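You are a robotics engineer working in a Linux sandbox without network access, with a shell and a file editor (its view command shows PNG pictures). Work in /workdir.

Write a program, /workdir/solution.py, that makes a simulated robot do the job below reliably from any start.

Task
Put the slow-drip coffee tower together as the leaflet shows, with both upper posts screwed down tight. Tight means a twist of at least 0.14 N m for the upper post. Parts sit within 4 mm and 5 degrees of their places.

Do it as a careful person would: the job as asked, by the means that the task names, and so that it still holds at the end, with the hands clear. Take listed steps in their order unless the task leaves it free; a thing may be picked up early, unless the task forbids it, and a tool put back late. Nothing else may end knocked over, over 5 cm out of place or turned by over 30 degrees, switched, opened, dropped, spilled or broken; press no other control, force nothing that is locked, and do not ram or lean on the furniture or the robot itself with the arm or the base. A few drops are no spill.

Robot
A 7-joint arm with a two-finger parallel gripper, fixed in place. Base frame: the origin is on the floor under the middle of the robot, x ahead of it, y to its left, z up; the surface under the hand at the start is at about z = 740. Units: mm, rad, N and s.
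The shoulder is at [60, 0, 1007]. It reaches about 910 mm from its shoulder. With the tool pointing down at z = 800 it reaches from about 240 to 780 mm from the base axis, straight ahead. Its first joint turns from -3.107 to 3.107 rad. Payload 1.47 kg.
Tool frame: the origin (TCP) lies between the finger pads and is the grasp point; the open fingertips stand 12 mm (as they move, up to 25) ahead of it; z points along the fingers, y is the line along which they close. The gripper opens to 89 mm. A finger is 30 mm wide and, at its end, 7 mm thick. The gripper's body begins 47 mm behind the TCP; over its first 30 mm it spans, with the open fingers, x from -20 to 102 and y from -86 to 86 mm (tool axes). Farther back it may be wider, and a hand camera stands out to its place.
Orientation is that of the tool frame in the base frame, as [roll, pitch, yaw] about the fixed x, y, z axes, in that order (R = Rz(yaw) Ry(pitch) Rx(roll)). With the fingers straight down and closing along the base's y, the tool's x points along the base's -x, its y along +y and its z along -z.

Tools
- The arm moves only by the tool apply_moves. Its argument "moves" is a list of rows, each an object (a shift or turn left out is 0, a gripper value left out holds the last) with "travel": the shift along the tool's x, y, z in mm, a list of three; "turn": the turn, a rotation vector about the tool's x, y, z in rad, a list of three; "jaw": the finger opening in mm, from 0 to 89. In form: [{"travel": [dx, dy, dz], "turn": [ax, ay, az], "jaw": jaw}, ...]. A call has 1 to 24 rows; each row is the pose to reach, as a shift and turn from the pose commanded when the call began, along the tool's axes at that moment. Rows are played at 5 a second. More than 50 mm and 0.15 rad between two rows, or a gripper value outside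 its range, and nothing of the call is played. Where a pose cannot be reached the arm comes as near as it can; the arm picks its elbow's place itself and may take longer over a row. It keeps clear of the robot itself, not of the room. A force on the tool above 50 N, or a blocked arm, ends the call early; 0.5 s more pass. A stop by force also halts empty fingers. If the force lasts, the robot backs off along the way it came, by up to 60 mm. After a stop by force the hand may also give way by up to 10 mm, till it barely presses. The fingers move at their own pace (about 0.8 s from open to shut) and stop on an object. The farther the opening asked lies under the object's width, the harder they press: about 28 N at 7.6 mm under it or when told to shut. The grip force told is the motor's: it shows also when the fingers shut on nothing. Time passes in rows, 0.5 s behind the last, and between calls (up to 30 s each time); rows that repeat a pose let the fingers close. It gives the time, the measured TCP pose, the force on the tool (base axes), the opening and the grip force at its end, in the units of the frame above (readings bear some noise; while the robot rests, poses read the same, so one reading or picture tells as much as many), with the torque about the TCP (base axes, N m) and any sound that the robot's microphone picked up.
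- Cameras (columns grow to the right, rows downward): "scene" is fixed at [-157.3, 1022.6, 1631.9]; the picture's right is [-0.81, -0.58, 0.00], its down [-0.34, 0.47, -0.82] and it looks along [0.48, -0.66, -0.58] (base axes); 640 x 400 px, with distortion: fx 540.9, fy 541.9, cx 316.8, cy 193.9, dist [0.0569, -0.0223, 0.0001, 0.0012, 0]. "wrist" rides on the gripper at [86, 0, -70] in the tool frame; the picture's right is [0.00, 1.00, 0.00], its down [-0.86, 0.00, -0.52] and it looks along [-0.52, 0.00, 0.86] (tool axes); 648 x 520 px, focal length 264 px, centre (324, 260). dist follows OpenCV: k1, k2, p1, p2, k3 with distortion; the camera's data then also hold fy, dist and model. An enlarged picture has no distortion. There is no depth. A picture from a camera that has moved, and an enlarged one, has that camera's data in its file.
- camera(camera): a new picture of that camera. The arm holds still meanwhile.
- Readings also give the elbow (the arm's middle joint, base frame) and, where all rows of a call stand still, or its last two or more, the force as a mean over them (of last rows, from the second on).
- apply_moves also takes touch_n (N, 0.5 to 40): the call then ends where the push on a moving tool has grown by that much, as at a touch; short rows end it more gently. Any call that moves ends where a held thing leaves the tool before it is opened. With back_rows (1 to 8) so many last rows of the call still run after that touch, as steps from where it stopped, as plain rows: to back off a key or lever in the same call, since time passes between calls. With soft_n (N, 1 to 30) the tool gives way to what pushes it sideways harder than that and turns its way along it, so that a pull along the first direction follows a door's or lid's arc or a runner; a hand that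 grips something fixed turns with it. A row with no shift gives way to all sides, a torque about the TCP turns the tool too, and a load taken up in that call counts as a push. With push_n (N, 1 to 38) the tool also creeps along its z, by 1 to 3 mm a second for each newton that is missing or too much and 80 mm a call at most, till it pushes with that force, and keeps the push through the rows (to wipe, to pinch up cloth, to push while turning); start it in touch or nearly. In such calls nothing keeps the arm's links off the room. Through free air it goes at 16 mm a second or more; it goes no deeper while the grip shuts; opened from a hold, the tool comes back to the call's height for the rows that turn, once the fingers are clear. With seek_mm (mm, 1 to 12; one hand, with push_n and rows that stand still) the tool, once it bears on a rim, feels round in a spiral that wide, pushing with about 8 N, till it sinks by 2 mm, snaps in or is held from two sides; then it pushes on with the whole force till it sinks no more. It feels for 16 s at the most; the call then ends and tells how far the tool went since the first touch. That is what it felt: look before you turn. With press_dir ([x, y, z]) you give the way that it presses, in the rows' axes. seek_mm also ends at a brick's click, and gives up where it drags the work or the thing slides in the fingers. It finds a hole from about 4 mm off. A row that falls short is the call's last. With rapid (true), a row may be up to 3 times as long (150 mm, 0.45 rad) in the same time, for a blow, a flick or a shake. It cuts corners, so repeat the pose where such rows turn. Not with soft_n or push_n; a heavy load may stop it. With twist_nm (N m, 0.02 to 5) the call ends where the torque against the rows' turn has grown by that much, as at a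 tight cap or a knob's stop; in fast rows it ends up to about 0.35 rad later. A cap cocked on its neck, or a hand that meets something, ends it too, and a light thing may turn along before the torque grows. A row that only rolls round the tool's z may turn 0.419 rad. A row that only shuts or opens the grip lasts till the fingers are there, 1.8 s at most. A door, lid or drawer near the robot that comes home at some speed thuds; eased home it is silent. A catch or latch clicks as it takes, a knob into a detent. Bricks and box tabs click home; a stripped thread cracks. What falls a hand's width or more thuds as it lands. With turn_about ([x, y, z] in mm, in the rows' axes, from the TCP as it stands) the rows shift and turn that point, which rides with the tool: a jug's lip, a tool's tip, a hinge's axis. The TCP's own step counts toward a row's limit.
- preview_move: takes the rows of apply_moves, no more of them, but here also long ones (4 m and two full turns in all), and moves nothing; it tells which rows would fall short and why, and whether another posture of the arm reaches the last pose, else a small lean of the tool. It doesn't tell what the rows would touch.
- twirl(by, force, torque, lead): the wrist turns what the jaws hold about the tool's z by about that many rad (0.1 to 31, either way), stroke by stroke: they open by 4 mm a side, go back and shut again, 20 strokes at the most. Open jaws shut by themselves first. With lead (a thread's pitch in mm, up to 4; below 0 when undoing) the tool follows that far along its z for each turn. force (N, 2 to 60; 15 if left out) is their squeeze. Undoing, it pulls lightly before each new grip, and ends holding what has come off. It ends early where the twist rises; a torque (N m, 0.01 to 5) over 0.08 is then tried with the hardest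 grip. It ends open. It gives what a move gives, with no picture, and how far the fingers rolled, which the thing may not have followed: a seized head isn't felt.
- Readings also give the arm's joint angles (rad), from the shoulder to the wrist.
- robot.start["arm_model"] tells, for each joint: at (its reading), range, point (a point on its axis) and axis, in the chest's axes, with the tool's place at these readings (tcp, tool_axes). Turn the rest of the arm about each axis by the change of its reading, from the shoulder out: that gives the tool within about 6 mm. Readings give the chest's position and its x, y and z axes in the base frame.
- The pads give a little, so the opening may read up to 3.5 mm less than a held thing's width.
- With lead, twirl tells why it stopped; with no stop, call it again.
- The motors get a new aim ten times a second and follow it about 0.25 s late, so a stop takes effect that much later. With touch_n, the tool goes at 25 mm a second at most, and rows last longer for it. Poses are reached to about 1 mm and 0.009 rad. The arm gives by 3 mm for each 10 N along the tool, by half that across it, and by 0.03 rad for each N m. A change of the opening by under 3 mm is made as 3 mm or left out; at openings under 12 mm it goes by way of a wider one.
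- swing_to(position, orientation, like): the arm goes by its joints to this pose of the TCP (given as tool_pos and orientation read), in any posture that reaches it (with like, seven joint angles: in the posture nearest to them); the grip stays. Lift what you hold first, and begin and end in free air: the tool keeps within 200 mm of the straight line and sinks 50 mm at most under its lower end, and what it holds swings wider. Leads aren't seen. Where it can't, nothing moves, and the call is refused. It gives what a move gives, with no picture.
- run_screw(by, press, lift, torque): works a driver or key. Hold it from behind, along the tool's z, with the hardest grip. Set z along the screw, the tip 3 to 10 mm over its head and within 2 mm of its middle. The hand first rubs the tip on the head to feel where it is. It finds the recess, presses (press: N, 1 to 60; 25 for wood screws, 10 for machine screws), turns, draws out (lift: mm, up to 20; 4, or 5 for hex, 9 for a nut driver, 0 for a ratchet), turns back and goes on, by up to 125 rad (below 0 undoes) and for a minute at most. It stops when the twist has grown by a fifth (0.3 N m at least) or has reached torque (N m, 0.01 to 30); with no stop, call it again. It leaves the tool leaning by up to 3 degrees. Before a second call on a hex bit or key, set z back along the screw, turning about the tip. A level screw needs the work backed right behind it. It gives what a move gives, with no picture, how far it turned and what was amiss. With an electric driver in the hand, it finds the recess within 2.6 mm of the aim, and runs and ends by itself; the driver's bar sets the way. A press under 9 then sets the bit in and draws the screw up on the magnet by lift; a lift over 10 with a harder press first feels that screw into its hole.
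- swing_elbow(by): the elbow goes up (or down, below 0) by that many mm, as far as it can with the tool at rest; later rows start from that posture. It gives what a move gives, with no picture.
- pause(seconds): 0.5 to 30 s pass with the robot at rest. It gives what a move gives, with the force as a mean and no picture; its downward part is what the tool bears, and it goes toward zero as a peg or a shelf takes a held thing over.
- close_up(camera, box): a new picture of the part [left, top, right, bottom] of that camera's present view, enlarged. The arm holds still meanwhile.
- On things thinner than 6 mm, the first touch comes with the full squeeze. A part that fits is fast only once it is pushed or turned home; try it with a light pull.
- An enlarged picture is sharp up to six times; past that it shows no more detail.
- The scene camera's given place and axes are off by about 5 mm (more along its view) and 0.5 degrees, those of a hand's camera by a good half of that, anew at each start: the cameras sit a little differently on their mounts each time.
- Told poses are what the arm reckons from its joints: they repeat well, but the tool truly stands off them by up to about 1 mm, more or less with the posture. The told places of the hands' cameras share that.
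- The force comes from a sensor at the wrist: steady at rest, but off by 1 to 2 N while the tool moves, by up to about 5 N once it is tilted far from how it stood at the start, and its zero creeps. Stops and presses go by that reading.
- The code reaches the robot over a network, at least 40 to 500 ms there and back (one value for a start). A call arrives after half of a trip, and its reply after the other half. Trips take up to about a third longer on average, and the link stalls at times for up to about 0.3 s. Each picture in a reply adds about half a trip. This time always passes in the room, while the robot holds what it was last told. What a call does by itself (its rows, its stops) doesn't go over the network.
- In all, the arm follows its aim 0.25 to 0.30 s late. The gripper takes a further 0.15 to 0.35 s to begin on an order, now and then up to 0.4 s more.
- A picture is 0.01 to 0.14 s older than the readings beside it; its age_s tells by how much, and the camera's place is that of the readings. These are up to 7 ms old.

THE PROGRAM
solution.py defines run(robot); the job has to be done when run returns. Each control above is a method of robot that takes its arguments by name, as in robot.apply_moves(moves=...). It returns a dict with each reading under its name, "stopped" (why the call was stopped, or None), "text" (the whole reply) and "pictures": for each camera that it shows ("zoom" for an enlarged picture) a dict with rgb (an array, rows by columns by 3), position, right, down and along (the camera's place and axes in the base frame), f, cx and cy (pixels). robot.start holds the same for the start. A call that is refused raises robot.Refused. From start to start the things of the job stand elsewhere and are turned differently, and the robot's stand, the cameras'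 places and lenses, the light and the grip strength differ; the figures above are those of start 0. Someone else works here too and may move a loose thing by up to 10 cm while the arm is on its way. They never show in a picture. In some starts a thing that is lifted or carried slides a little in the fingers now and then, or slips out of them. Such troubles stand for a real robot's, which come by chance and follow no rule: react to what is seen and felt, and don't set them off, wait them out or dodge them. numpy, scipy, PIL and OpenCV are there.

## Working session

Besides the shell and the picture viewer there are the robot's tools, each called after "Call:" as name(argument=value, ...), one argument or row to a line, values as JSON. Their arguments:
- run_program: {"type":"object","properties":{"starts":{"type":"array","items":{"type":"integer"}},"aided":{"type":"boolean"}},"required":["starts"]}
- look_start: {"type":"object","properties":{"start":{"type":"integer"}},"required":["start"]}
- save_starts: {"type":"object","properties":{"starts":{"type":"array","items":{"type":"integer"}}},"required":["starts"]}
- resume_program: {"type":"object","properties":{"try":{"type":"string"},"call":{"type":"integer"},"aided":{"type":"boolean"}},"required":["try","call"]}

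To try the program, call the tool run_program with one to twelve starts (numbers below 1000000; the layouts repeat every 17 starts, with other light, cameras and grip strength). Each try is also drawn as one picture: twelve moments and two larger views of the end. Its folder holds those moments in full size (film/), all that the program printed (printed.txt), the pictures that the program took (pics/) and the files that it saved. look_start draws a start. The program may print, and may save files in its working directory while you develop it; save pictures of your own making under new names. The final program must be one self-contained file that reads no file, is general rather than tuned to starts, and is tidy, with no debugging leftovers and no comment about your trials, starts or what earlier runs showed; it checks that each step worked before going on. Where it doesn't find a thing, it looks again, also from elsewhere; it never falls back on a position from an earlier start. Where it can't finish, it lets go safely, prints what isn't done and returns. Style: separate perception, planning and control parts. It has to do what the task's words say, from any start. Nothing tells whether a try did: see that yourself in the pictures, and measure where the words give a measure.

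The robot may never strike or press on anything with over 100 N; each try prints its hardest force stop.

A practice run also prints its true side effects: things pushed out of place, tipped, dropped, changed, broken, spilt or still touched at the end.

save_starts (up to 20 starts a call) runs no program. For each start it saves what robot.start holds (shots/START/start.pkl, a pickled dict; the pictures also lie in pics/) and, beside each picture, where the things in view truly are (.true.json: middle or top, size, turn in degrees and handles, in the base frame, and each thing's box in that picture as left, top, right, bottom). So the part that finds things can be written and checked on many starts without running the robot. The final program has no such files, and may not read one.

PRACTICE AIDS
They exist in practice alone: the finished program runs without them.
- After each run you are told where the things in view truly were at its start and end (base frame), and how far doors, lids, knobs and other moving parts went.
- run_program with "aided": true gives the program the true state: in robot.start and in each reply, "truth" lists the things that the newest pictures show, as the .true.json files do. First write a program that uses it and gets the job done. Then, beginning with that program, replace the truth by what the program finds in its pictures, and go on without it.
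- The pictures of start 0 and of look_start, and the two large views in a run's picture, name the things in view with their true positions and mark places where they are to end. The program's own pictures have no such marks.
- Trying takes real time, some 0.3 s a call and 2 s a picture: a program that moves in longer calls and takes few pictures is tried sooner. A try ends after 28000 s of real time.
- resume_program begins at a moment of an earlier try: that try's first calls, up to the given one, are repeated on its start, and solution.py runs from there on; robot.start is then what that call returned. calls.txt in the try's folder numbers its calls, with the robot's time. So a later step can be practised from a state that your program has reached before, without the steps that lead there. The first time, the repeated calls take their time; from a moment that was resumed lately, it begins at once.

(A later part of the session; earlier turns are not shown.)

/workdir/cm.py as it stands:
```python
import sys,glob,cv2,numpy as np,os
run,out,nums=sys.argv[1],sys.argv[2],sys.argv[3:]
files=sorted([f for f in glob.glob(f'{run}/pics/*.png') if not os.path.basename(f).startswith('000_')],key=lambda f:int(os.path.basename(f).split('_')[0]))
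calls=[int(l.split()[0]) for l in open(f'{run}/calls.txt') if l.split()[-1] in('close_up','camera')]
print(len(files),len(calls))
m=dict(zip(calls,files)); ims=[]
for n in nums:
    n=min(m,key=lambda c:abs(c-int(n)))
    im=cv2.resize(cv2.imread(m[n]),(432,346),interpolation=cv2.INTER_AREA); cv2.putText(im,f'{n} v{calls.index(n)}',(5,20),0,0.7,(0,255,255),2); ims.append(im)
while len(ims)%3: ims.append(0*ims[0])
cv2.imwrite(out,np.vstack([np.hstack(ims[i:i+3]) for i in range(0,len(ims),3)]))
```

View /workdir/tmp/m.png

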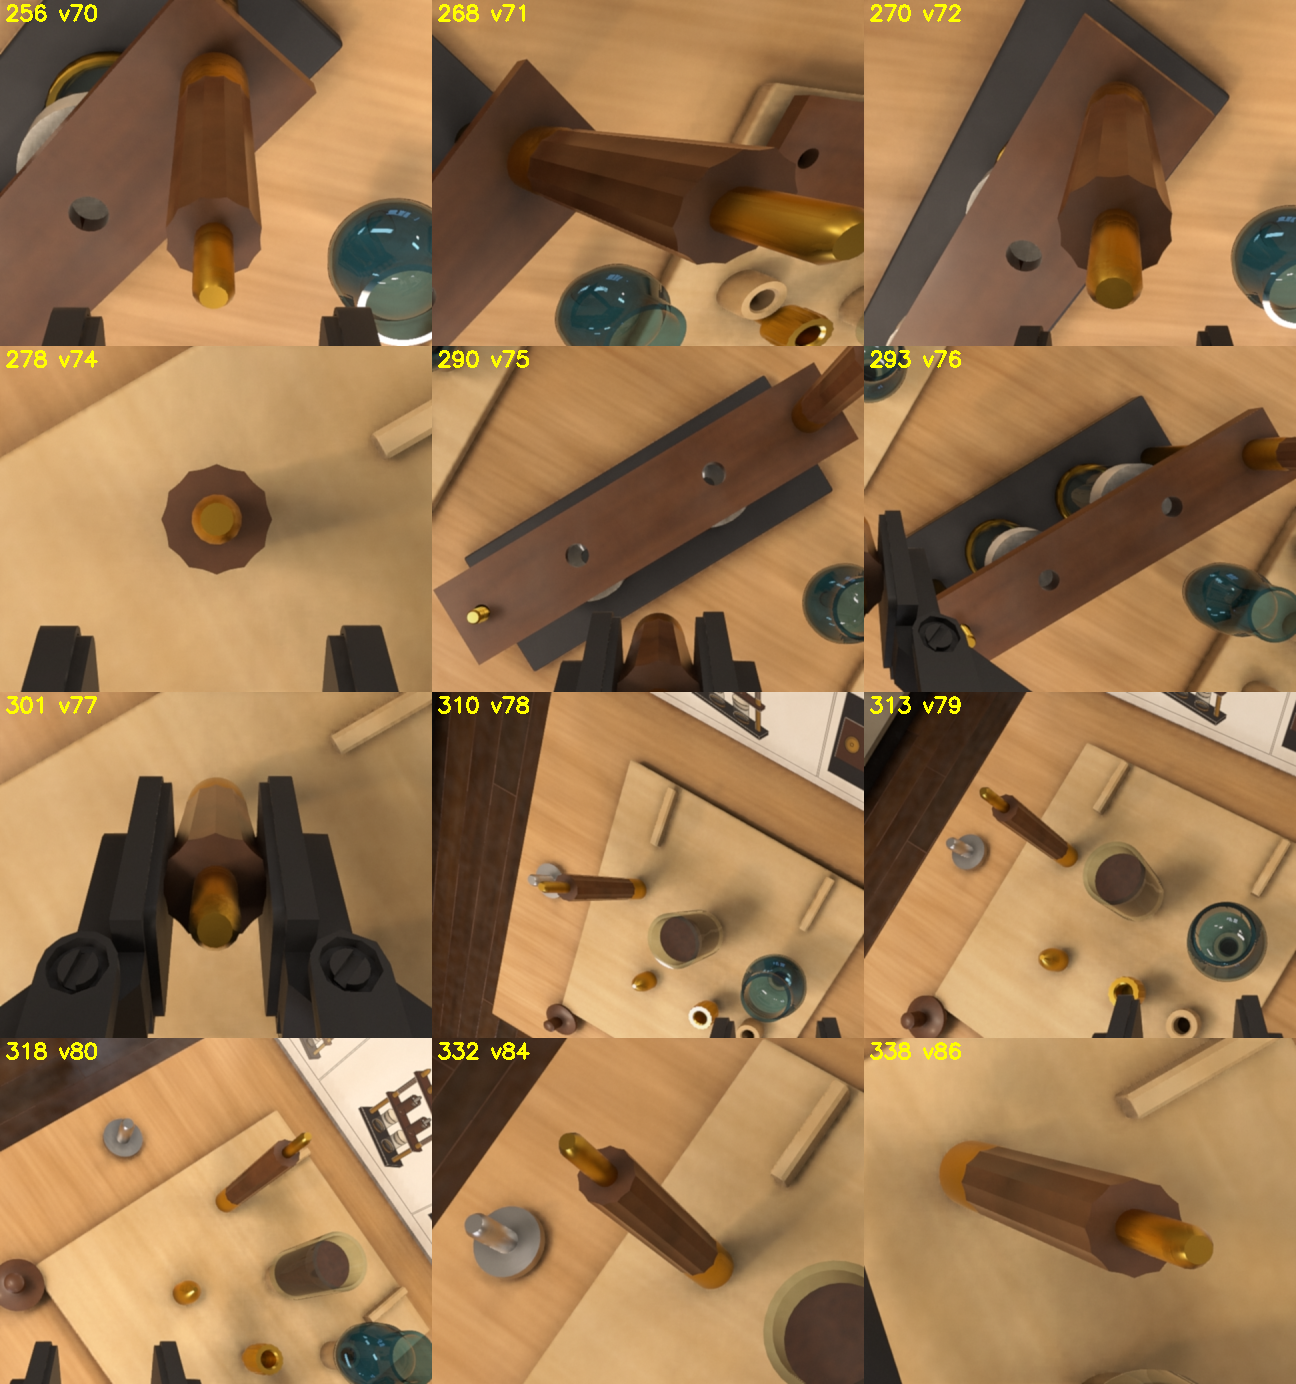

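```bash
cd /workdir && sed -n 1,330p src/6_planning.py
```

```text
# ======================================================================================
# Planning: reach, room, grasps and routes
# ======================================================================================

STEP_SHIFT, STEP_TURN = 36.0, 0.125     # between two poses of a path
TIGHT, ROOMY = 1.5, 20.0                # the least clearance at a grasp or a seat, and on the way between them
SPARE = 0.12                            # between a joint and the end of its range
LIFT = 22.0                             # takes a part out of its holder
CRUISING_HEIGHT = 80.0                  # above the table on long ways, in case a thing has been moved there
WELL_INSIDE = 130.0                     # the table's edge, where a part that falls stays on the table
HEADROOM = 76.0                         # above the table, under the tower's lower shelf and what hangs from it
POST_GRIP = 71.0                        # the TCP's height above the shelf as the turning of a post begins


def line(start, end, shift=STEP_SHIFT, turn=STEP_TURN):
    """Poses along the straight way from start to end, the start left out."""
    length = max(np.linalg.norm((end - start)[:3, 3]) / shift, np.linalg.norm(turn_of(end @ inverse(start))) / turn)
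    return [between(start, end, share) for share in np.linspace(0, 1, max(1, int(np.ceil(length))) + 1)[1:]]


def backed_off(tool, distance):
    return shifted(tool, -distance * tool[:3, 2])


def cruising(tool, body, table):
    """The pose above or under the tool's at which the hand, with what it holds, is at its cruising height."""
    return shifted(tool, (table.height + CRUISING_HEIGHT - apply(tool, body)[:, 2].min()) * UP)


def at_rest(thing):
    """A thing as it will lie once it is let go: upright, if it is tipped little enough to right itself."""
    rights_itself = angle_between(thing.axis, UP) < np.radians(thing.kind.rights_from + 1)
    return stood_up(thing, thing.points[:, 2].min()) if rights_itself else thing


class Kinematics:
    """The arm's joints, with the elbow kept in the upright plane through the shoulder."""

    FREE_JOINTS = [0, 1, 3, 4, 5, 6]

    def __init__(self, start):
        model, chest = start["arm_model"], pose(start["chest position"], np.array(start["chest axes"]).T)
        self.zero, self.home = np.array(model["at"]), tool_pose(start)
        self.pivots, self.axes = apply(chest, np.array(model["point"])), unit(model["axis"] @ chest[:3, :3].T)
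        self.low, self.high = (np.array(model["range"]) + [0.1, -0.1]).T
        self.low[[1, 3]], self.high[[0, 3]] = (-1.4, 0.5), (2.0, 2.95)    # clear of the mast and of a straight arm
        self.shoulder = self.pivots[1]

    def forward(self, joints):
        """The tool's pose, and a point on each joint's axis with the direction of that axis."""
        frame, pivots, axes = np.eye(4), [], []
        for pivot, axis, angle in zip(self.pivots, self.axes, joints - self.zero):
            pivots.append(apply(frame, pivot))
            axes.append(frame[:3, :3] @ axis)
            turn = rotation(axis * angle)
            frame = frame @ pose(pivot - turn @ pivot, turn)
        return frame @ self.home, np.array(pivots), np.array(axes)

    def solve(self, tool, near=None):
        """Joint angles for a pose of the tool, or None if it is out of reach."""
        if near is None:
            near = np.array([heading(backed_off(tool, 200)[:3, 3] - self.shoulder), 0.1, 0, 1.6, 0, 1.3, 0])
            offset = inverse(self.forward(near)[0]) @ tool
            near[6] = np.arctan2(offset[1, 0] - offset[0, 1], offset[0, 0] + offset[1, 1])
        joints = np.clip(near, self.low, self.high)
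        for _ in range(25):
            reached, pivots, axes = self.forward(joints)
            error = np.r_[(tool - reached)[:3, 3] / 300, cv2.Rodrigues(tool[:3, :3] @ reached[:3, :3].T)[0][:, 0]]
            if np.abs(error).max() < 1e-3:
                return joints
            slopes = np.c_[np.cross(axes, reached[:3, 3] - pivots) / 300, axes][self.FREE_JOINTS]
            change = slopes @ np.linalg.solve(slopes.T @ slopes + 1e-3 * np.eye(6), error)
            joints[self.FREE_JOINTS] += change / max(1.0, 2 * np.abs(change).max())
            joints = np.clip(joints, self.low, self.high)
        return None

    def at_ease(self, tool, spare=SPARE):
        """Joint angles for a pose that the arm reaches with so much to spare at each joint, or None."""
        joints = self.solve(tool)
        if joints is None or np.minimum(joints - self.low, self.high - joints).min() <= spare:
            return None
        return joints

    def underside(self, joints):
        """Points under the forearm and the wrist."""
        elbow, _, wrist, flange = self.forward(joints)[1][3:]
        spine = np.vstack([np.linspace(elbow, wrist, 12), np.linspace(wrist, flange, 5)])
        return (spine[:, None] + np.vstack([circle(55, -30, 25)[0], circle(25, -62, 25)[0]])).reshape(-1, 3)


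class Terrain:
    """The height of whatever is on and round the table, as seen from above or from a lower ceiling."""

    CELL, MARGINS = PLAN_CELL / 3, (TIGHT, 3.0, 5.0, 8.0, 13.0, ROOMY)

    def __init__(self, table, things, ceiling=np.inf):
        self.table, self.things, self.ceiling = table, things, table.height + HEADROOM
        self.roofs = [thing for thing in things if thing.kind is SHELF and thing.frame[2, 3] > self.ceiling]
        self.heights = np.kron(table.height + table.surroundings, np.ones((3, 3))).astype(np.float32)
        for points in (thing.points for thing in things):
            points = points[points[:, 2] < ceiling]
            np.maximum.at(self.heights, self.cells(points), points[:, 2])
        self.heights = cv2.morphologyEx(self.heights, cv2.MORPH_CLOSE, np.ones((3, 3), np.uint8))
        self.grown, heights, done = {}, self.heights, 0
        for margin in self.MARGINS:
            heights = cv2.dilate(heights, disc(round(margin / self.CELL) - done))
            self.grown[margin], done = heights + margin, round(margin / self.CELL)

    @cached_property
    def beneath(self):
        return Terrain(self.table, self.things, self.ceiling)

    def cells(self, points):
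        return plan_cells(points, 3)

    def open_spot(self):
        """The middle of a wide, flat and handy patch of the table or of a board, away from tall things."""
        def width(area, enough):
            return np.minimum(PLAN_CELL * cv2.distanceTransform(np.uint8(area), cv2.DIST_L2, 3), enough)

        heights, spots = self.heights[1::3, 1::3] - self.table.height, []
        handy = width(heights < 100, 280) / 4 - np.abs(np.linalg.norm(FLOOR_PLAN, axis=2) - 520) / 8
        for floor in (0, BOARD_TOP):
            flat = width(self.table.top & (np.abs(heights - floor) < 2), 90)
            merit = flat + 2 * np.minimum(flat, 50) + handy
            spots.append((merit.max(), FLOOR_PLAN.reshape(-1, 3)[merit.argmax()] + (self.table.height + floor) * UP))
        return max(spots, key=lambda spot: spot[0])[1]

    def room(self, points):
        """The widest of the margins that all these points keep, or 0."""
        cells, kept = self.cells(points), 0.0
        for margin in self.MARGINS:
            if (points[:, 2] < self.grown[margin][cells]).any():
                break
            kept = margin
        return kept

    def room_beneath(self, points):
        """The same for points that may be under the tower's shelves."""
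        low = points[:, 2] < self.ceiling - 4
        return min(self.room(points[~low]), self.beneath.room(points[low])) if self.roofs else self.room(points)

    def lanes(self, part):
        """The ways along which a part can slide without meeting anything or nearing the table's edge."""
        for far, direction in product((25, 50, 80), map(level, np.arange(24) * np.pi / 12)):
            if self.table.top[plan_cells(part.middle + (far + 60) * direction)] and all(
                    self.room_beneath(part.points + gone * direction + 4 * UP) for gone in spread(8, far, 6)):
                yield far * direction

    def dropped(self, part):
        """The part let down on what is under it."""
        floor = (self.beneath if self.roofs else self).heights[self.cells(part.points)]
        return Thing(part.kind, shifted(part.frame, (floor - part.points[:, 2]).max() * UP))

    def covers(self, points):
        """Whether any of these points is under a shelf of the tower."""
        low = points[points[:, 2] < self.ceiling] * [1, 1, 0]
        return any((roof.distance(low + roof.middle[2] * UP) < 6).any() for roof in self.roofs)


@dataclass(eq=False)
class Hold:
    """A way to have a part in the fingers."""

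    kind: Kind
    frame: np.ndarray       # the part's pose in the tool frame
    width: float
    cost: float = 0.0

    @property
    def points(self):
        return apply(self.frame, self.kind.shape.points)

    @cached_property
    def depth(self):
        """How far the hand has to back off for the fingers to be clear of the part."""
        return fingertip(self.width) - self.points[np.abs(self.points[:, 0]) < 30, 2].min() + 8

    def tool_for(self, frame, like):
        """The tool's pose that puts the part in this frame, spun about its axis to stay nearest to another pose."""
        held = like @ self.frame
        if self.kind.round:
            frame = pose(frame[:3, 3], held[:3, :3] @ axes_along(frame[:3, 2] @ held[:3, :3]))
        elif frame[:3, 0] @ held[:3, 0] < 0:
            frame = frame @ turned(np.pi * UP)
        return frame @ inverse(self.frame)

    def can_lift(self, frame):
        """Whether a part in this frame can be held so without the fingers pointing upward."""
        return abs(angle_between(self.frame[:3, 2], -UP) - angle_between(frame[:3, 2], UP)) < np.pi / 2 + 0.05

    @cached_property
    def fits(self):
        """Whether the hand can slide onto the part, and touches it with the pads alone even if a little off."""
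        def gap(opening, shift):
            return self.kind.shape.distance(apply(inverse(self.frame), hand_points(opening) + shift)).min()

        return (all(gap(self.width + 1.6, off * self.frame[:3, 2] * [1, 0, 1]) > 0.3 for off in (-2.2, 2.2))
                and all(gap(self.width + 6, -back * UP) > 1.7 for back in (0, 6, 12, 20)))


def side_holds(kind, offsets):
    """Holds across a part's axis; the cheapest are square, deep and in the middle of the pads."""
    found, pitches = {}, range(-165, 181, 15) if kind.round else range(-45, 46, 15)
    for (width, low, high), degrees, offset in product(kind.grips, pitches, offsets):
        pitch, tip = np.radians(degrees), fingertip(width)
        axes = rotation(pitch * Y) @ rotation(np.pi * Y)
        lowest = max(low, high - 30) if abs(degrees) < 50 else low
        border = min(3, (high - low) / 2)
        for height, inset in product(spread(lowest + border, high - border, 12), (2, 3.5, 5.5, 7.5, 11, 17)):
            aside = offset * X if kind.round else axes @ (offset * X)
            hold = Hold(kind, pose(aside + (tip - inset) * UP - height * axes[:, 2], axes), width)
            strip = lattice([0] if kind.round else np.arange(-124, 125, 4), [0], np.arange(low + 0.25, high, 0.5))
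            x, _, z = apply(hold.frame, strip).T
            on_pad = (np.abs(x) < 13.5) & (z < tip - 1.2) & (z > tip - 38)
            contact = 0.5 * on_pad.sum() * (1 if kind.round else 0.3)
            if contact >= min(6.5, high - low):
                hold.cost = (1.2 * abs(pitch) + 14 / min(contact, 24) + abs(x[on_pad].mean()) / 15
                             + abs(offset) / 40 * (not kind.round) + 0.3 * (width != kind.grips[0][0]))
                found.setdefault((width, degrees, *np.round(hold.frame[:3, 3] / 1.5)), hold)
    return list(found.values())


def face_holds(offsets):
    """Holds on both faces of a shelf that stands on its edge."""
    for side, pitch, offset, inset in product((-1, 1), np.radians(range(-30, 31, 15)), offsets, (24, 14)):
        axes = rotation(pitch * Y) @ rotation(side * np.pi / 2 * X)
        edge = axes @ [offset, -side * SHELF_WIDTH / 2, SHELF_THICKNESS / 2]
        yield Hold(SHELF, pose((fingertip(SHELF_THICKNESS) - inset) * UP - edge, axes), SHELF_THICKNESS,
                   1.2 * abs(pitch) + 48 / inset + abs(offset) / 40)


def offsets_along(kind):
    """How far from the middle of the pads a part's middle may be."""
    return [0] + [side * far for far in ((6, 9, 11.5) if kind.round else (25, 50, 75, 100, 110)) for side in (-1, 1)]


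@cache
def holds(kind):
    """The ways to hold a kind of part, the best first."""
    offsets = offsets_along(kind)
    return sorted([*side_holds(kind, offsets), *face_holds(offsets * (kind is SHELF))], key=lambda hold: hold.cost)


@cache
def makeshift_holds(kind):
    """Holds that will do for setting a part aside: on two opposite edges of a shelf that lies tipped."""
    found, offsets = [], offsets_along(kind) * (kind is SHELF)
    for roll, offset, bare in product(np.radians([10, -10, 20, -20, 28, -28]), offsets, (2, 3.5)):
        axes = rotation(roll * X) @ rotation(np.pi * Y)
        width, depth = np.abs(axes[1:, 1:]) @ [SHELF_WIDTH, SHELF_THICKNESS]
        middle = [offset, 0, fingertip(width) + bare - depth / 2]
        found.append(Hold(kind, pose(middle - axes @ kind.shape.middle, axes), width,
                          bare + 6 * abs(roll) + abs(offset) / 40))
    return sorted(found, key=lambda hold: hold.cost)


def poses_behind(part, way):
    """Poses of the tool with its shut fingers just behind a part, as seen along a level way; the squarest first."""
    hand, heights = hand_points(0), part.points[:, 2]
    tips = hand[hand[:, 2] > fingertip(0) - 40][::4]
    backs = -np.arange(0, part.kind.shape.radius + 40, 2)[:, None] * way
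    for skew, pitch, quarter in product((0, -0.5, 0.5), (0, 0.3, -0.3, 0.6, 0.9), range(4)):
        axes = rotation((heading(way) + skew + quarter * np.pi / 2) * UP) @ rotation(-pitch * Y) @ rotation(np.pi * X)
        for aside, share in product((0, -8, 8, -16, 16), (0.3, 0.6)):
            spot = part.middle + aside * np.cross(UP, way) - fingertip(0) * axes[:, 2]
            tool = pose([*spot[:2], heights.min() + share * min(np.ptp(heights), 30) - (hand @ axes[2]).min()], axes)
            gaps = part.distance(apply(tool, tips) + backs[:, None]).min(1)
            if gaps.min() < -1 and gaps[-1] > 3:
                yield shifted(tool, backs[np.flatnonzero(gaps <= 3)[-1] + 1])


@dataclass
class Stance:
    """A pose of the tool at a grasp or a seat, and how wide the fingers open there."""

    tool: np.ndarray
    opening: float
    cost: float = 0.0
    tuck: float = 0.0       # how far the hand has to back off before there is nothing above it


@dataclass
class Transfer:
    hold: Hold
    pick: Stance
    seat: np.ndarray
    place: Stance

    @property
    def cost(self):
        return self.hold.cost + self.pick.cost + self.place.cost


@dataclass
class Route:
    """Poses of the tool: up out of a cramped place, legs through open air (with joint angles), down into another."""

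    out: list
    legs: list
    down: list


class Planner:
    def __init__(self, kinematics):
        self.kinematics = kinematics
        self.failed = []    # poses of the tool at which a grasp has gone wrong

    def reaches(self, tool, terrain, spare=SPARE):
        joints = self.kinematics.at_ease(tool, spare)
        return joints is not None and terrain.room(self.kinematics.underside(joints)) >= 8

    def access(self, tool, hold, opening, terrain, tucks):
        """The room for the hand at a grasp and on its way out, with the first of these tucks that frees it."""
        hand, room = hand_points(hold.width, opening), ROOMY
        for tuck in tucks:
            frame = backed_off(tool, tuck)
            room = terrain.room_beneath(apply(frame, hand[::9])) and min(room, terrain.room_beneath(apply(frame, hand)))
            if not room or (tuck and not terrain.room_beneath(apply(frame, hold.points) + 4 * UP)):
                break
            if not terrain.covers(apply(frame, np.vstack([hand, hold.points]))):
                return min(room, terrain.room(apply(backed_off(tool, max(tuck, hold.depth)), hand))), tuck
        return 0.0, 0.0

    def stance(self, frame, hold, terrain, rise, limit=np.inf, tucks=(0,)):
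        """The best stance for a part with this pose and hold, from which the hand can also rise so far."""
        if hold.kind.round:
            frame = pose(frame[:3, 3], axes_along(frame[:3, 2]))
```

```bash
cd /workdir && sed -n 331,540p src/6_planning.py
```

```text
            spins = heading(frame[:3, 2]) + np.arange(24) * np.pi / 12
            attitudes = [turned(spin * UP) for spin in spins]
        else:
            attitudes = [np.eye(4), turned(np.pi * UP)]
        options, failed = [], [tool for tool in self.failed if np.linalg.norm((tool - frame)[:3, 3]) < 130]
        for attitude in attitudes:
            tool = frame @ attitude @ inverse(hold.frame)
            outward = unit((tool[:3, 3] - self.kinematics.shoulder) * [1, 1, 0])
            cost = 0.5 * (1 - tool[:3, 0] @ unit(outward + UP)) + (1 + tool[2, 2]) * (1.5 - outward @ tool[:3, 2])
            cost += abs(tool[2, 1]) + 3 * sum(apart(tool, other) < 20 for other in failed)
            if tool[2, 2] < 0.05 and abs(tool[2, 1]) < 0.8 and cost < limit:
                for gap, dearer in ((6, 0), (3.5, 0.6)):
                    room, tuck = self.access(tool, hold, hold.width + 2 * gap, terrain, tucks)
                    if room:
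                        options.append(Stance(tool, hold.width + 2 * gap, cost + dearer + 5 / room + tuck / 40, tuck))
                    if room >= 8:
                        break
        for option in sorted(options, key=lambda option: option.cost):
            if option.cost < limit and all(self.reaches(tool, terrain) for tool in (
                    shifted(backed_off(option.tool, option.tuck), rise * UP), option.tool,
                    backed_off(option.tool, max(option.tuck, hold.depth)))):
                return option
        return None

    def grasp(self, part, hold, terrain, limit=np.inf):
        """The best stance for taking a part with this hold, or None."""
        if hold.can_lift(part.frame) and hold.fits:
            return self.stance(part.frame, hold, terrain, LIFT, limit, range(0, 101, 10))
        return None

    def transfer(self, part, seat, terrain, choice=None):
        """The best way to take a part to a seat, by any hold or by one of a choice; None if there is none."""
        best, least = None, np.inf
        for hold in holds(part.kind) if choice is None else choice:
            if hold.cost + 0.8 < least and hold.can_lift(seat):
                pick = self.grasp(part, hold, terrain, least - hold.cost - 0.4)
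                place = pick and self.stance(seat, hold, terrain, part.kind.entry + 12, least - hold.cost - pick.cost)
                if place:
                    best = Transfer(hold, pick, seat, place)
                    least = best.cost
        return best

    def can_grasp(self, part, terrain):
        return any(self.grasp(part, hold, terrain) for hold in holds(part.kind) + makeshift_holds(part.kind))

    def choice(self, part, terrain):
        """The holds by which a part can be taken as it lies."""
        return [hold for hold in holds(part.kind) + makeshift_holds(part.kind) if self.grasp(part, hold, terrain)]

    def leads_on(self, part, goals, terrain):
        """Whether a part that lies so can be taken to one of these poses."""
        choice = self.choice(part, terrain)
        return any(self.transfer(part, goal, terrain, choice) for goal in goals)

    def removal(self, part, berths, terrain, seat=None):
        """The way to the first of these berths that a part can be taken to.

        With a seat, berths come first from which the part can go on to that seat or at least be set upright.
        """
        choice, first = self.choice(part, terrain), None
        righting = [berth for berth in berths if at_rest(Thing(part.kind, berth)).axis[2] > 0.99]
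        for berth in berths:
            resting = at_rest(Thing(part.kind, berth))
            if np.linalg.norm(resting.middle - part.middle) > 25 or angle_between(resting.axis, part.axis) > 0.2:
                transfer = self.transfer(part, berth, terrain, choice)
                goals = [seat] if resting.axis[2] > 0.99 else [seat] + righting
                if transfer and (seat is None or self.leads_on(resting, goals, terrain)):
                    return transfer
                first = first or transfer
        return first

    def push(self, part, way, terrain):
        """A path on which the shut fingers come in behind a part and push it that way, or None."""
        hand = hand_points(0)
        for tool in poses_behind(part, unit(way)):
            entry, end = backed_off(tool, 80), shifted(tool, way)
            if (terrain.room_beneath(apply(tool, hand[::9])) and not terrain.covers(apply(entry, hand))
                    and all(terrain.room_beneath(apply(at, hand)) for at in line(entry, tool, 8) + line(tool, end, 8))
                    and all(part.distance(apply(at, hand)).min() > TIGHT for at in line(entry, tool, 8))
                    and all(self.reaches(at, terrain) for at in (entry, tool, end))):
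                return [entry, tool, end]
        return None

    def dislodging(self, part, terrain):
        """The path of a push that brings a part to where it can be grasped, or None."""
        for way in terrain.lanes(part):
            path = self.push(part, way, terrain)
            if path and self.can_grasp(terrain.dropped(Thing(part.kind, shifted(part.frame, way))), terrain):
                return path
        return None

    def over_post(self, seat):
        """The pose for turning a post: along its axis, or leaning as little as the arm's reach demands; or None."""
        outward = level(heading(seat[:3, 3] - self.kinematics.shoulder))
        upright = rotation(heading(outward) * UP) @ rotation(np.pi * X)
        tools = (pose(apply(seat, POST_GRIP * UP), rotation(lean * np.cross(outward, UP)) @ upright)
                 for lean in np.radians(np.arange(7)))
        return next((tool for tool in tools if self.kinematics.at_ease(tool) is not None), None)

    def climb(self, tool, body, terrain):
        """Poses straight above the tool, drawn in or out where the arm's reach demands it, with their joint angles."""
        inward = unit((self.kinematics.shoulder - tool[:3, 3]) * [1, 1, 0])
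        ladder, joints = [], None
        for _ in range(14):
            for draw in (0, 10, -10, 22, -22, 35):
                rung = shifted(tool, 25 * UP * bool(ladder) + draw * inward)
                joints = self.kinematics.solve(rung, ladder[-1][1] if ladder else None)
                if joints is not None and (not draw or not ladder or terrain.room(apply(rung, body)) >= 3):
                    break
            else:
                return ladder
            tool = rung
            ladder.append((tool, joints))
        return ladder

    def route(self, start, goal, body, terrain):
        """The way up from the start, over all that is in the way and down to the goal, or None."""
        up, down = self.climb(start, body, terrain), self.climb(goal, body, terrain)
        clear = [next((k for k, (tool, _) in enumerate(ladder) if terrain.room(apply(tool, body)) >= ROOMY), None)
                 for ladder in (up, down)]
        if None in clear:
            return None
        lowest = min(up[clear[0]][0][2, 3], down[clear[1]][0][2, 3])
        if np.linalg.norm((goal - start)[:2, 3]) > 220:
            lowest = max(lowest, cruising(start, body, terrain.table)[2, 3])
        for height in np.arange(0, 400, 25) + lowest:
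            top = [max(first, sum(tool[2, 3] < height for tool, _ in ladder[:-1]))
                   for first, ladder in zip(clear, (up, down))]
            crossing = self.arc(up[top[0]][1], down[top[1]][1], body, terrain)
            if crossing:
                return Route([tool for tool, _ in up[1:clear[0] + 1]],
                             [up[clear[0] + 1:top[0] + 1], crossing, down[clear[1]:top[1]][::-1]],
                             [tool for tool, _ in down[:clear[1]][::-1]])
        return None

    def arc(self, start, end, body, terrain):
        """The tool's poses, with the joint angles, as these turn evenly from start to end; None if that isn't clear."""
        poses = []
        for joints in np.linspace(start, end, 2 + int(np.abs(end - start) @ [40, 40, 0, 30, 12, 14, 9])):
            tool = self.kinematics.forward(joints)[0]
            if terrain.room(apply(tool, body)) < ROOMY or terrain.room(self.kinematics.underside(joints)) < 8:
                return None
            poses.append((tool, joints))
        return poses

    def inward(self, start, body, terrain):
        """A low path away from the table's edge; it is empty if the edge is far off or there is no room."""
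        def margin(tool):
            return min(terrain.table.margins[plan_cells(tool[:3, 3])], WELL_INSIDE)

        paths = [[shifted(start, rise * UP + gone * level(angle)) for gone in (0, far)]
                 for rise, far, angle in product((0, 15), (50, 80, 110), np.arange(16) * np.pi / 8)]
        for raised, end in sorted(paths, key=lambda path: -margin(path[1])):
            if (margin(end) > margin(start) + 30 and self.reaches(end, terrain)
                    and all(terrain.room(apply(tool, body)) >= 8 for tool in line(raised, end, 8))):
                return [raised, end]
        return []

    def low_stop(self, start, goal, body, terrain):
        """The last pose on the way to a goal at which the hand can stay low over the table, or None."""
        tools = (cruising(tool, body, terrain.table) for tool in line(goal, start, 25, np.inf)[3:-3])
        return next((tool for tool in tools if terrain.room(apply(tool, body)) >= ROOMY
                     and self.reaches(tool, terrain)), None)

    def aimed(self, eye, target, mount):
        """The tool's pose that puts the camera at the eye, with the target in view ahead of the fingers."""
        outward = level(heading(eye - self.kinematics.shoulder))
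        side, ray = np.cross(UP, outward), unit(target - eye)
        ray = unit(ray - 0.7 * (ray @ side) * side)
        across = unit(np.cross(ray, outward))
        axes = np.c_[np.cross(across, ray), across, ray] @ rotation(0.24 * Y)
        return pose(eye - axes @ mount[:3, 3], axes)

    def vantage(self, target, bearing, distance, mount, body, terrain):
        """A pose for a slanting look at the target from about that bearing (0 is from beyond it), or None."""
        options = product(np.arange(-4, 5) * 0.35, (0.62, 0.4, 0.2), (0, 60, 130, 220))
        for turn, slant, farther in sorted(options, key=lambda option: np.abs(option) @ [1, -3, 1 / 150]):
            away = level(heading(target - self.kinematics.shoulder) + bearing + turn)
            eye = target + (distance + farther) * (np.sin(slant) * away + np.cos(slant) * UP)
            tool = self.aimed(eye, target, mount)
            if terrain.room(apply(tool, body)) >= ROOMY and self.reaches(tool, terrain, 2 * SPARE):
                return tool
        return None

    def lookouts(self, tool, body, held, target, sight_from, terrain, others, last=None):
        """Two poses near the tool's, turned like it or more steeply, that give different views of the target."""
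        options, probes, lean = [], target.probes, angle_between(tool[:3, 2], -UP)
        steeper = [rotation(unit(np.cross(tool[:3, 2], -UP)) * (lean - 0.35))] if lean > 0.6 else []
        asides = [far * level(heading(tool[:3, 1]) + k * np.pi / 4) for far in (50, 100) for k in range(8)]
        for turn, aside, rise in product([np.eye(3)] + steeper, [np.zeros(3)] + asides, (20, 60, 110, 170)):
            candidate = pose(tool[:3, 3] + aside + rise * UP, turn @ tool[:3, :3])
            if terrain.room(apply(candidate, body[::5])) >= ROOMY:
                sight = sight_from(candidate)
                if held:
                    sight.mask(Thing(held.kind, candidate @ held.frame))
                shown = probes[sight.shows(probes, others)]
                if len(shown) > 3:
                    options.append((len(shown) / np.linalg.norm(sight.eye - target.middle) ** 0.5, candidate))
        chosen = [] if last is None else [last]
        while len(chosen) < 2:
            rays = [sight_from(candidate).eye - target.middle for candidate in chosen]
            options.sort(key=lambda option: -option[0] * np.prod(
                [min(angle_between(ray, sight_from(option[1]).eye - target.middle), 0.55) for ray in rays]))
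            best = next((candidate for _, candidate in options if self.reaches(candidate, terrain)
                         and terrain.room(apply(candidate, body)) >= ROOMY), None)
            if best is None:
                break
            chosen.insert(0, best)
        return chosen
```

```bash
cd /workdir && python3 cm.py runs/028_start251 tmp/m.png $(awk '$2>1200 && $2<1700 && $4=="close_up"{print $1}' runs/028_start251/calls.txt | sed -n '4,21p'); awk '$2>1100 && $2<1900 && $4=="close_up"{printf "%s:%d ",$1,$2}' runs/028_start251/calls.txt; grep -h "NOTE\|measure post\|measure base\|STEP post" runs/029_start257/log.txt | sed -n '/STEP post/,$p' | cut -c1-260 | head -20
```

```text
293 293
515:1102 517:1105 519:1137 523:1144 530:1151 535:1158 537:1191 541:1197 548:1204 552:1210 557:1248 559:1250 566:1262 573:1276 577:1282 584:1289 588:1295 591:1300 604:1320 611:1328 613:1332 619:1349 623:1356 627:1366 632:1373 639:1380 643:1386 646:1391 650:1397 657:1405 661:1410 665:1421 669:1426 673:1436 678:1443 685:1451 689:1457 691:1460 696:1467 703:1474 707:1480 710:1513 712:1516 716:1522 718:1525 720:1528 722:1531 727:1538 729:1541 731:1544 734:1549 736:1553 740:1558 742:1591 748:1599 760:1612 766:1620 768:1647 771:1651 773:1652 780:1692 782:1695 785:1698 787:1700 789:1703 791:1735 793:1738 795:1741 797:1744 799:1748 807:1758 818:1770 823:1777 826:1794 828:1797 830:1800 834:1805 836:1809 838:1812 843:1819 845:1822 847:1824 850:1829 852:1833 856:1838 861:1864 863:1867 867:1873 869:1876 871:1880 873:1883 878:1890 880:1893 882:1895 [469 96 c238] STEP post -108.0
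[482 97 c245]     measure post [69, 70] d [-0.3   0.4  -0.67] [ 0.  0. -0.] score 0.75
[503 98 c256]     measure base [71, 72] d [-0.05 -0.1   0.42] [ 0.  -0.  -0.1] score 0.77
[590 99 c270]   NOTE: None ['fingers rolled: 18.675', 'strokes: 7'] [0.0, 0.1, -0.1] [702.8, 128.2, 901.2] 29.6
[643 99 c271]   NOTE: the twist at the wrist rose to the torque asked for ['fingers rolled: 6.807', 'strokes: 6'] [-0.3, -0.2, -0.1] [703.8, 128.4, 899.7] 29.6
[654 99 c279]     measure post [76, 77] d [ 0.22 -0.13 -0.01] [-0.  0. -0.] score 0.76
[654 99 c279] STEP post 108.0
[679 110 c287]     measure post [78, 79] d [ 0.61 -0.44 -0.85] [-0.  0.  0.] score 0.72
[706 111 c305]     measure base [80, 81] d [-0.19  0.12  0.11] [ 0. -0. -0.] score 0.43
[795 112 c320]   NOTE: None ['fingers rolled: 18.5', 'strokes: 7'] [-0.5, -0.1, -0.1] [511.0, 226.5, 900.8] 30.7
[848 112 c321]   NOTE: the twist at the wrist rose to the torque asked for ['fingers rolled: 6.737', 'strokes: 6'] [-0.5, 0.1, -0.1] [510.8, 226.9, 899.5] 30.4
[859 112 c329]     measure post [85, 86] d [0.52 0.15 0.15] [-0.  0.  0.] score 0.71
[1280 184 c549]     measure post [138, 139] d [ 0.23  0.21 -0.18] [-0.  0.  0.] score 0.73
[1329 195 c573]     measure post [145, 146] d [-0.17 -0.3  -0.07] [-0. -0. -0.] score 0.74
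```

View /workdir/tmp/m.png

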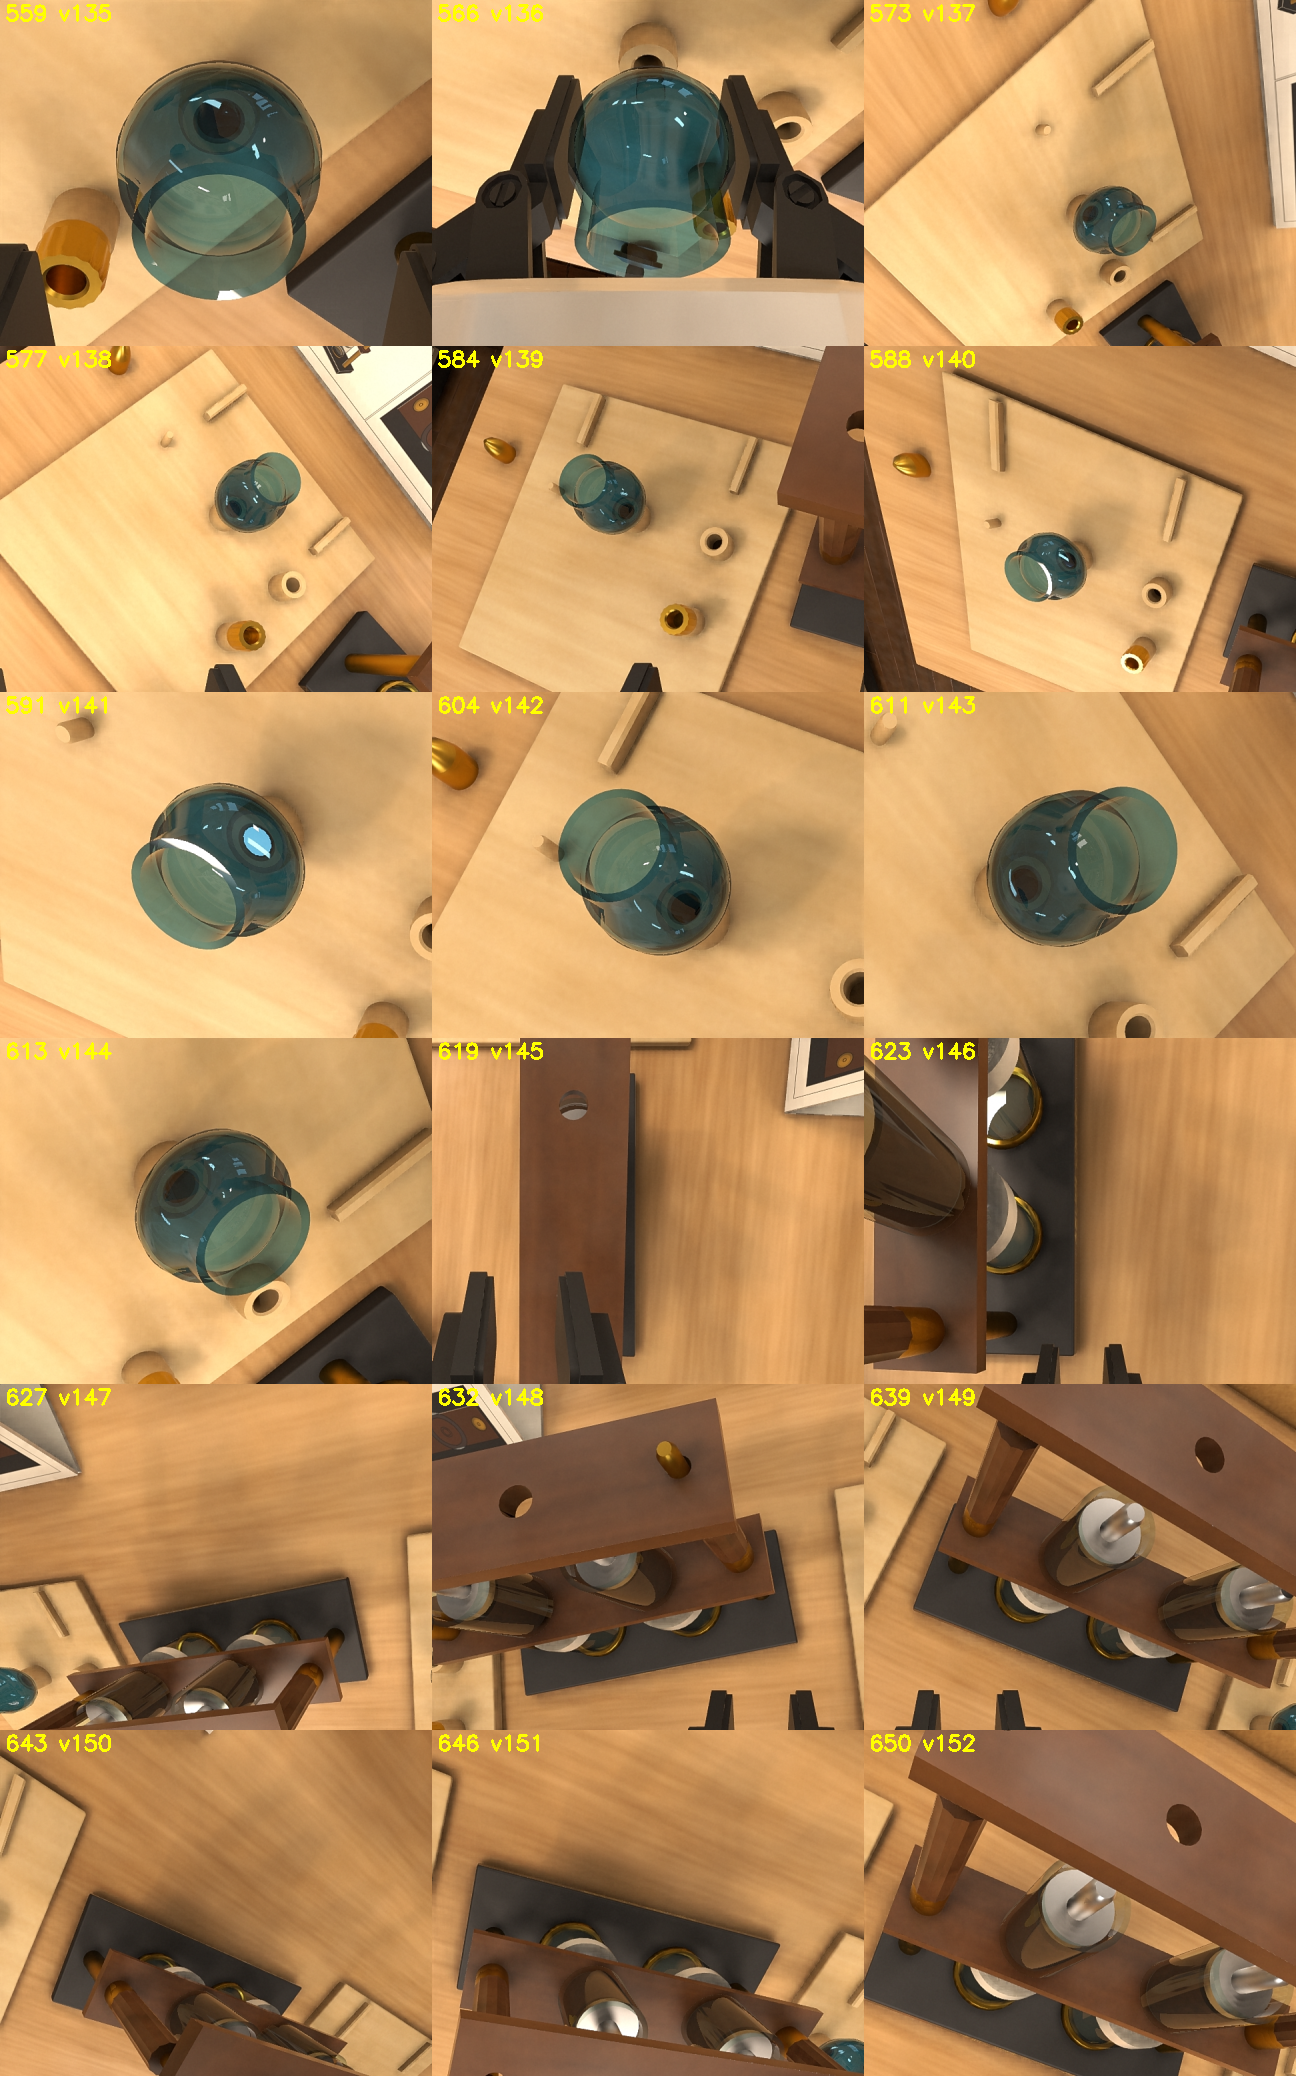

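```bash
cd /workdir && python3 cm.py runs/028_start257 tmp/m.png 856 868 879 885 895 907 923 947 1104 1118 1126 1133 1135 1144 1150; awk '$2>2655 && $2<2790 {printf "%s:%d%s ",$1,$2,($4=="close_up"?"C":($4=="twirl"?"TW":($4=="swing_to"?"s":"")))}' runs/028_start257/calls.txt
```

```text
358 358
1107:2656 1108:2656C 1109:2658 1110:2658C 1111:2662 1112:2664 1113:2665s 1114:2667s 1115:2668s 1116:2669s 1117:2672 1118:2672C 1119:2674 1120:2677 1121:2677C 1122:2680 1123:2681C 1124:2684 1125:2686 1126:2686C 1127:2689 1128:2691 1129:2692s 1130:2693s 1131:2694C 1132:2697 1133:2697C 1134:2717 1135:2718C 1136:2720 1137:2723 1138:2725s 1139:2726s 1140:2727s 1141:2729s 1142:2731 1143:2732 1144:2732C 1145:2734 1146:2737 1147:2738s 1148:2740s 1149:2742 1150:2742C 1151:2744 1152:2745 1153:2745C 1154:2773 1155:2776 1156:2777C 1157:2780 1158:2780C 1159:2784 1160:2785s 1161:2786s 1162:2787C 
```

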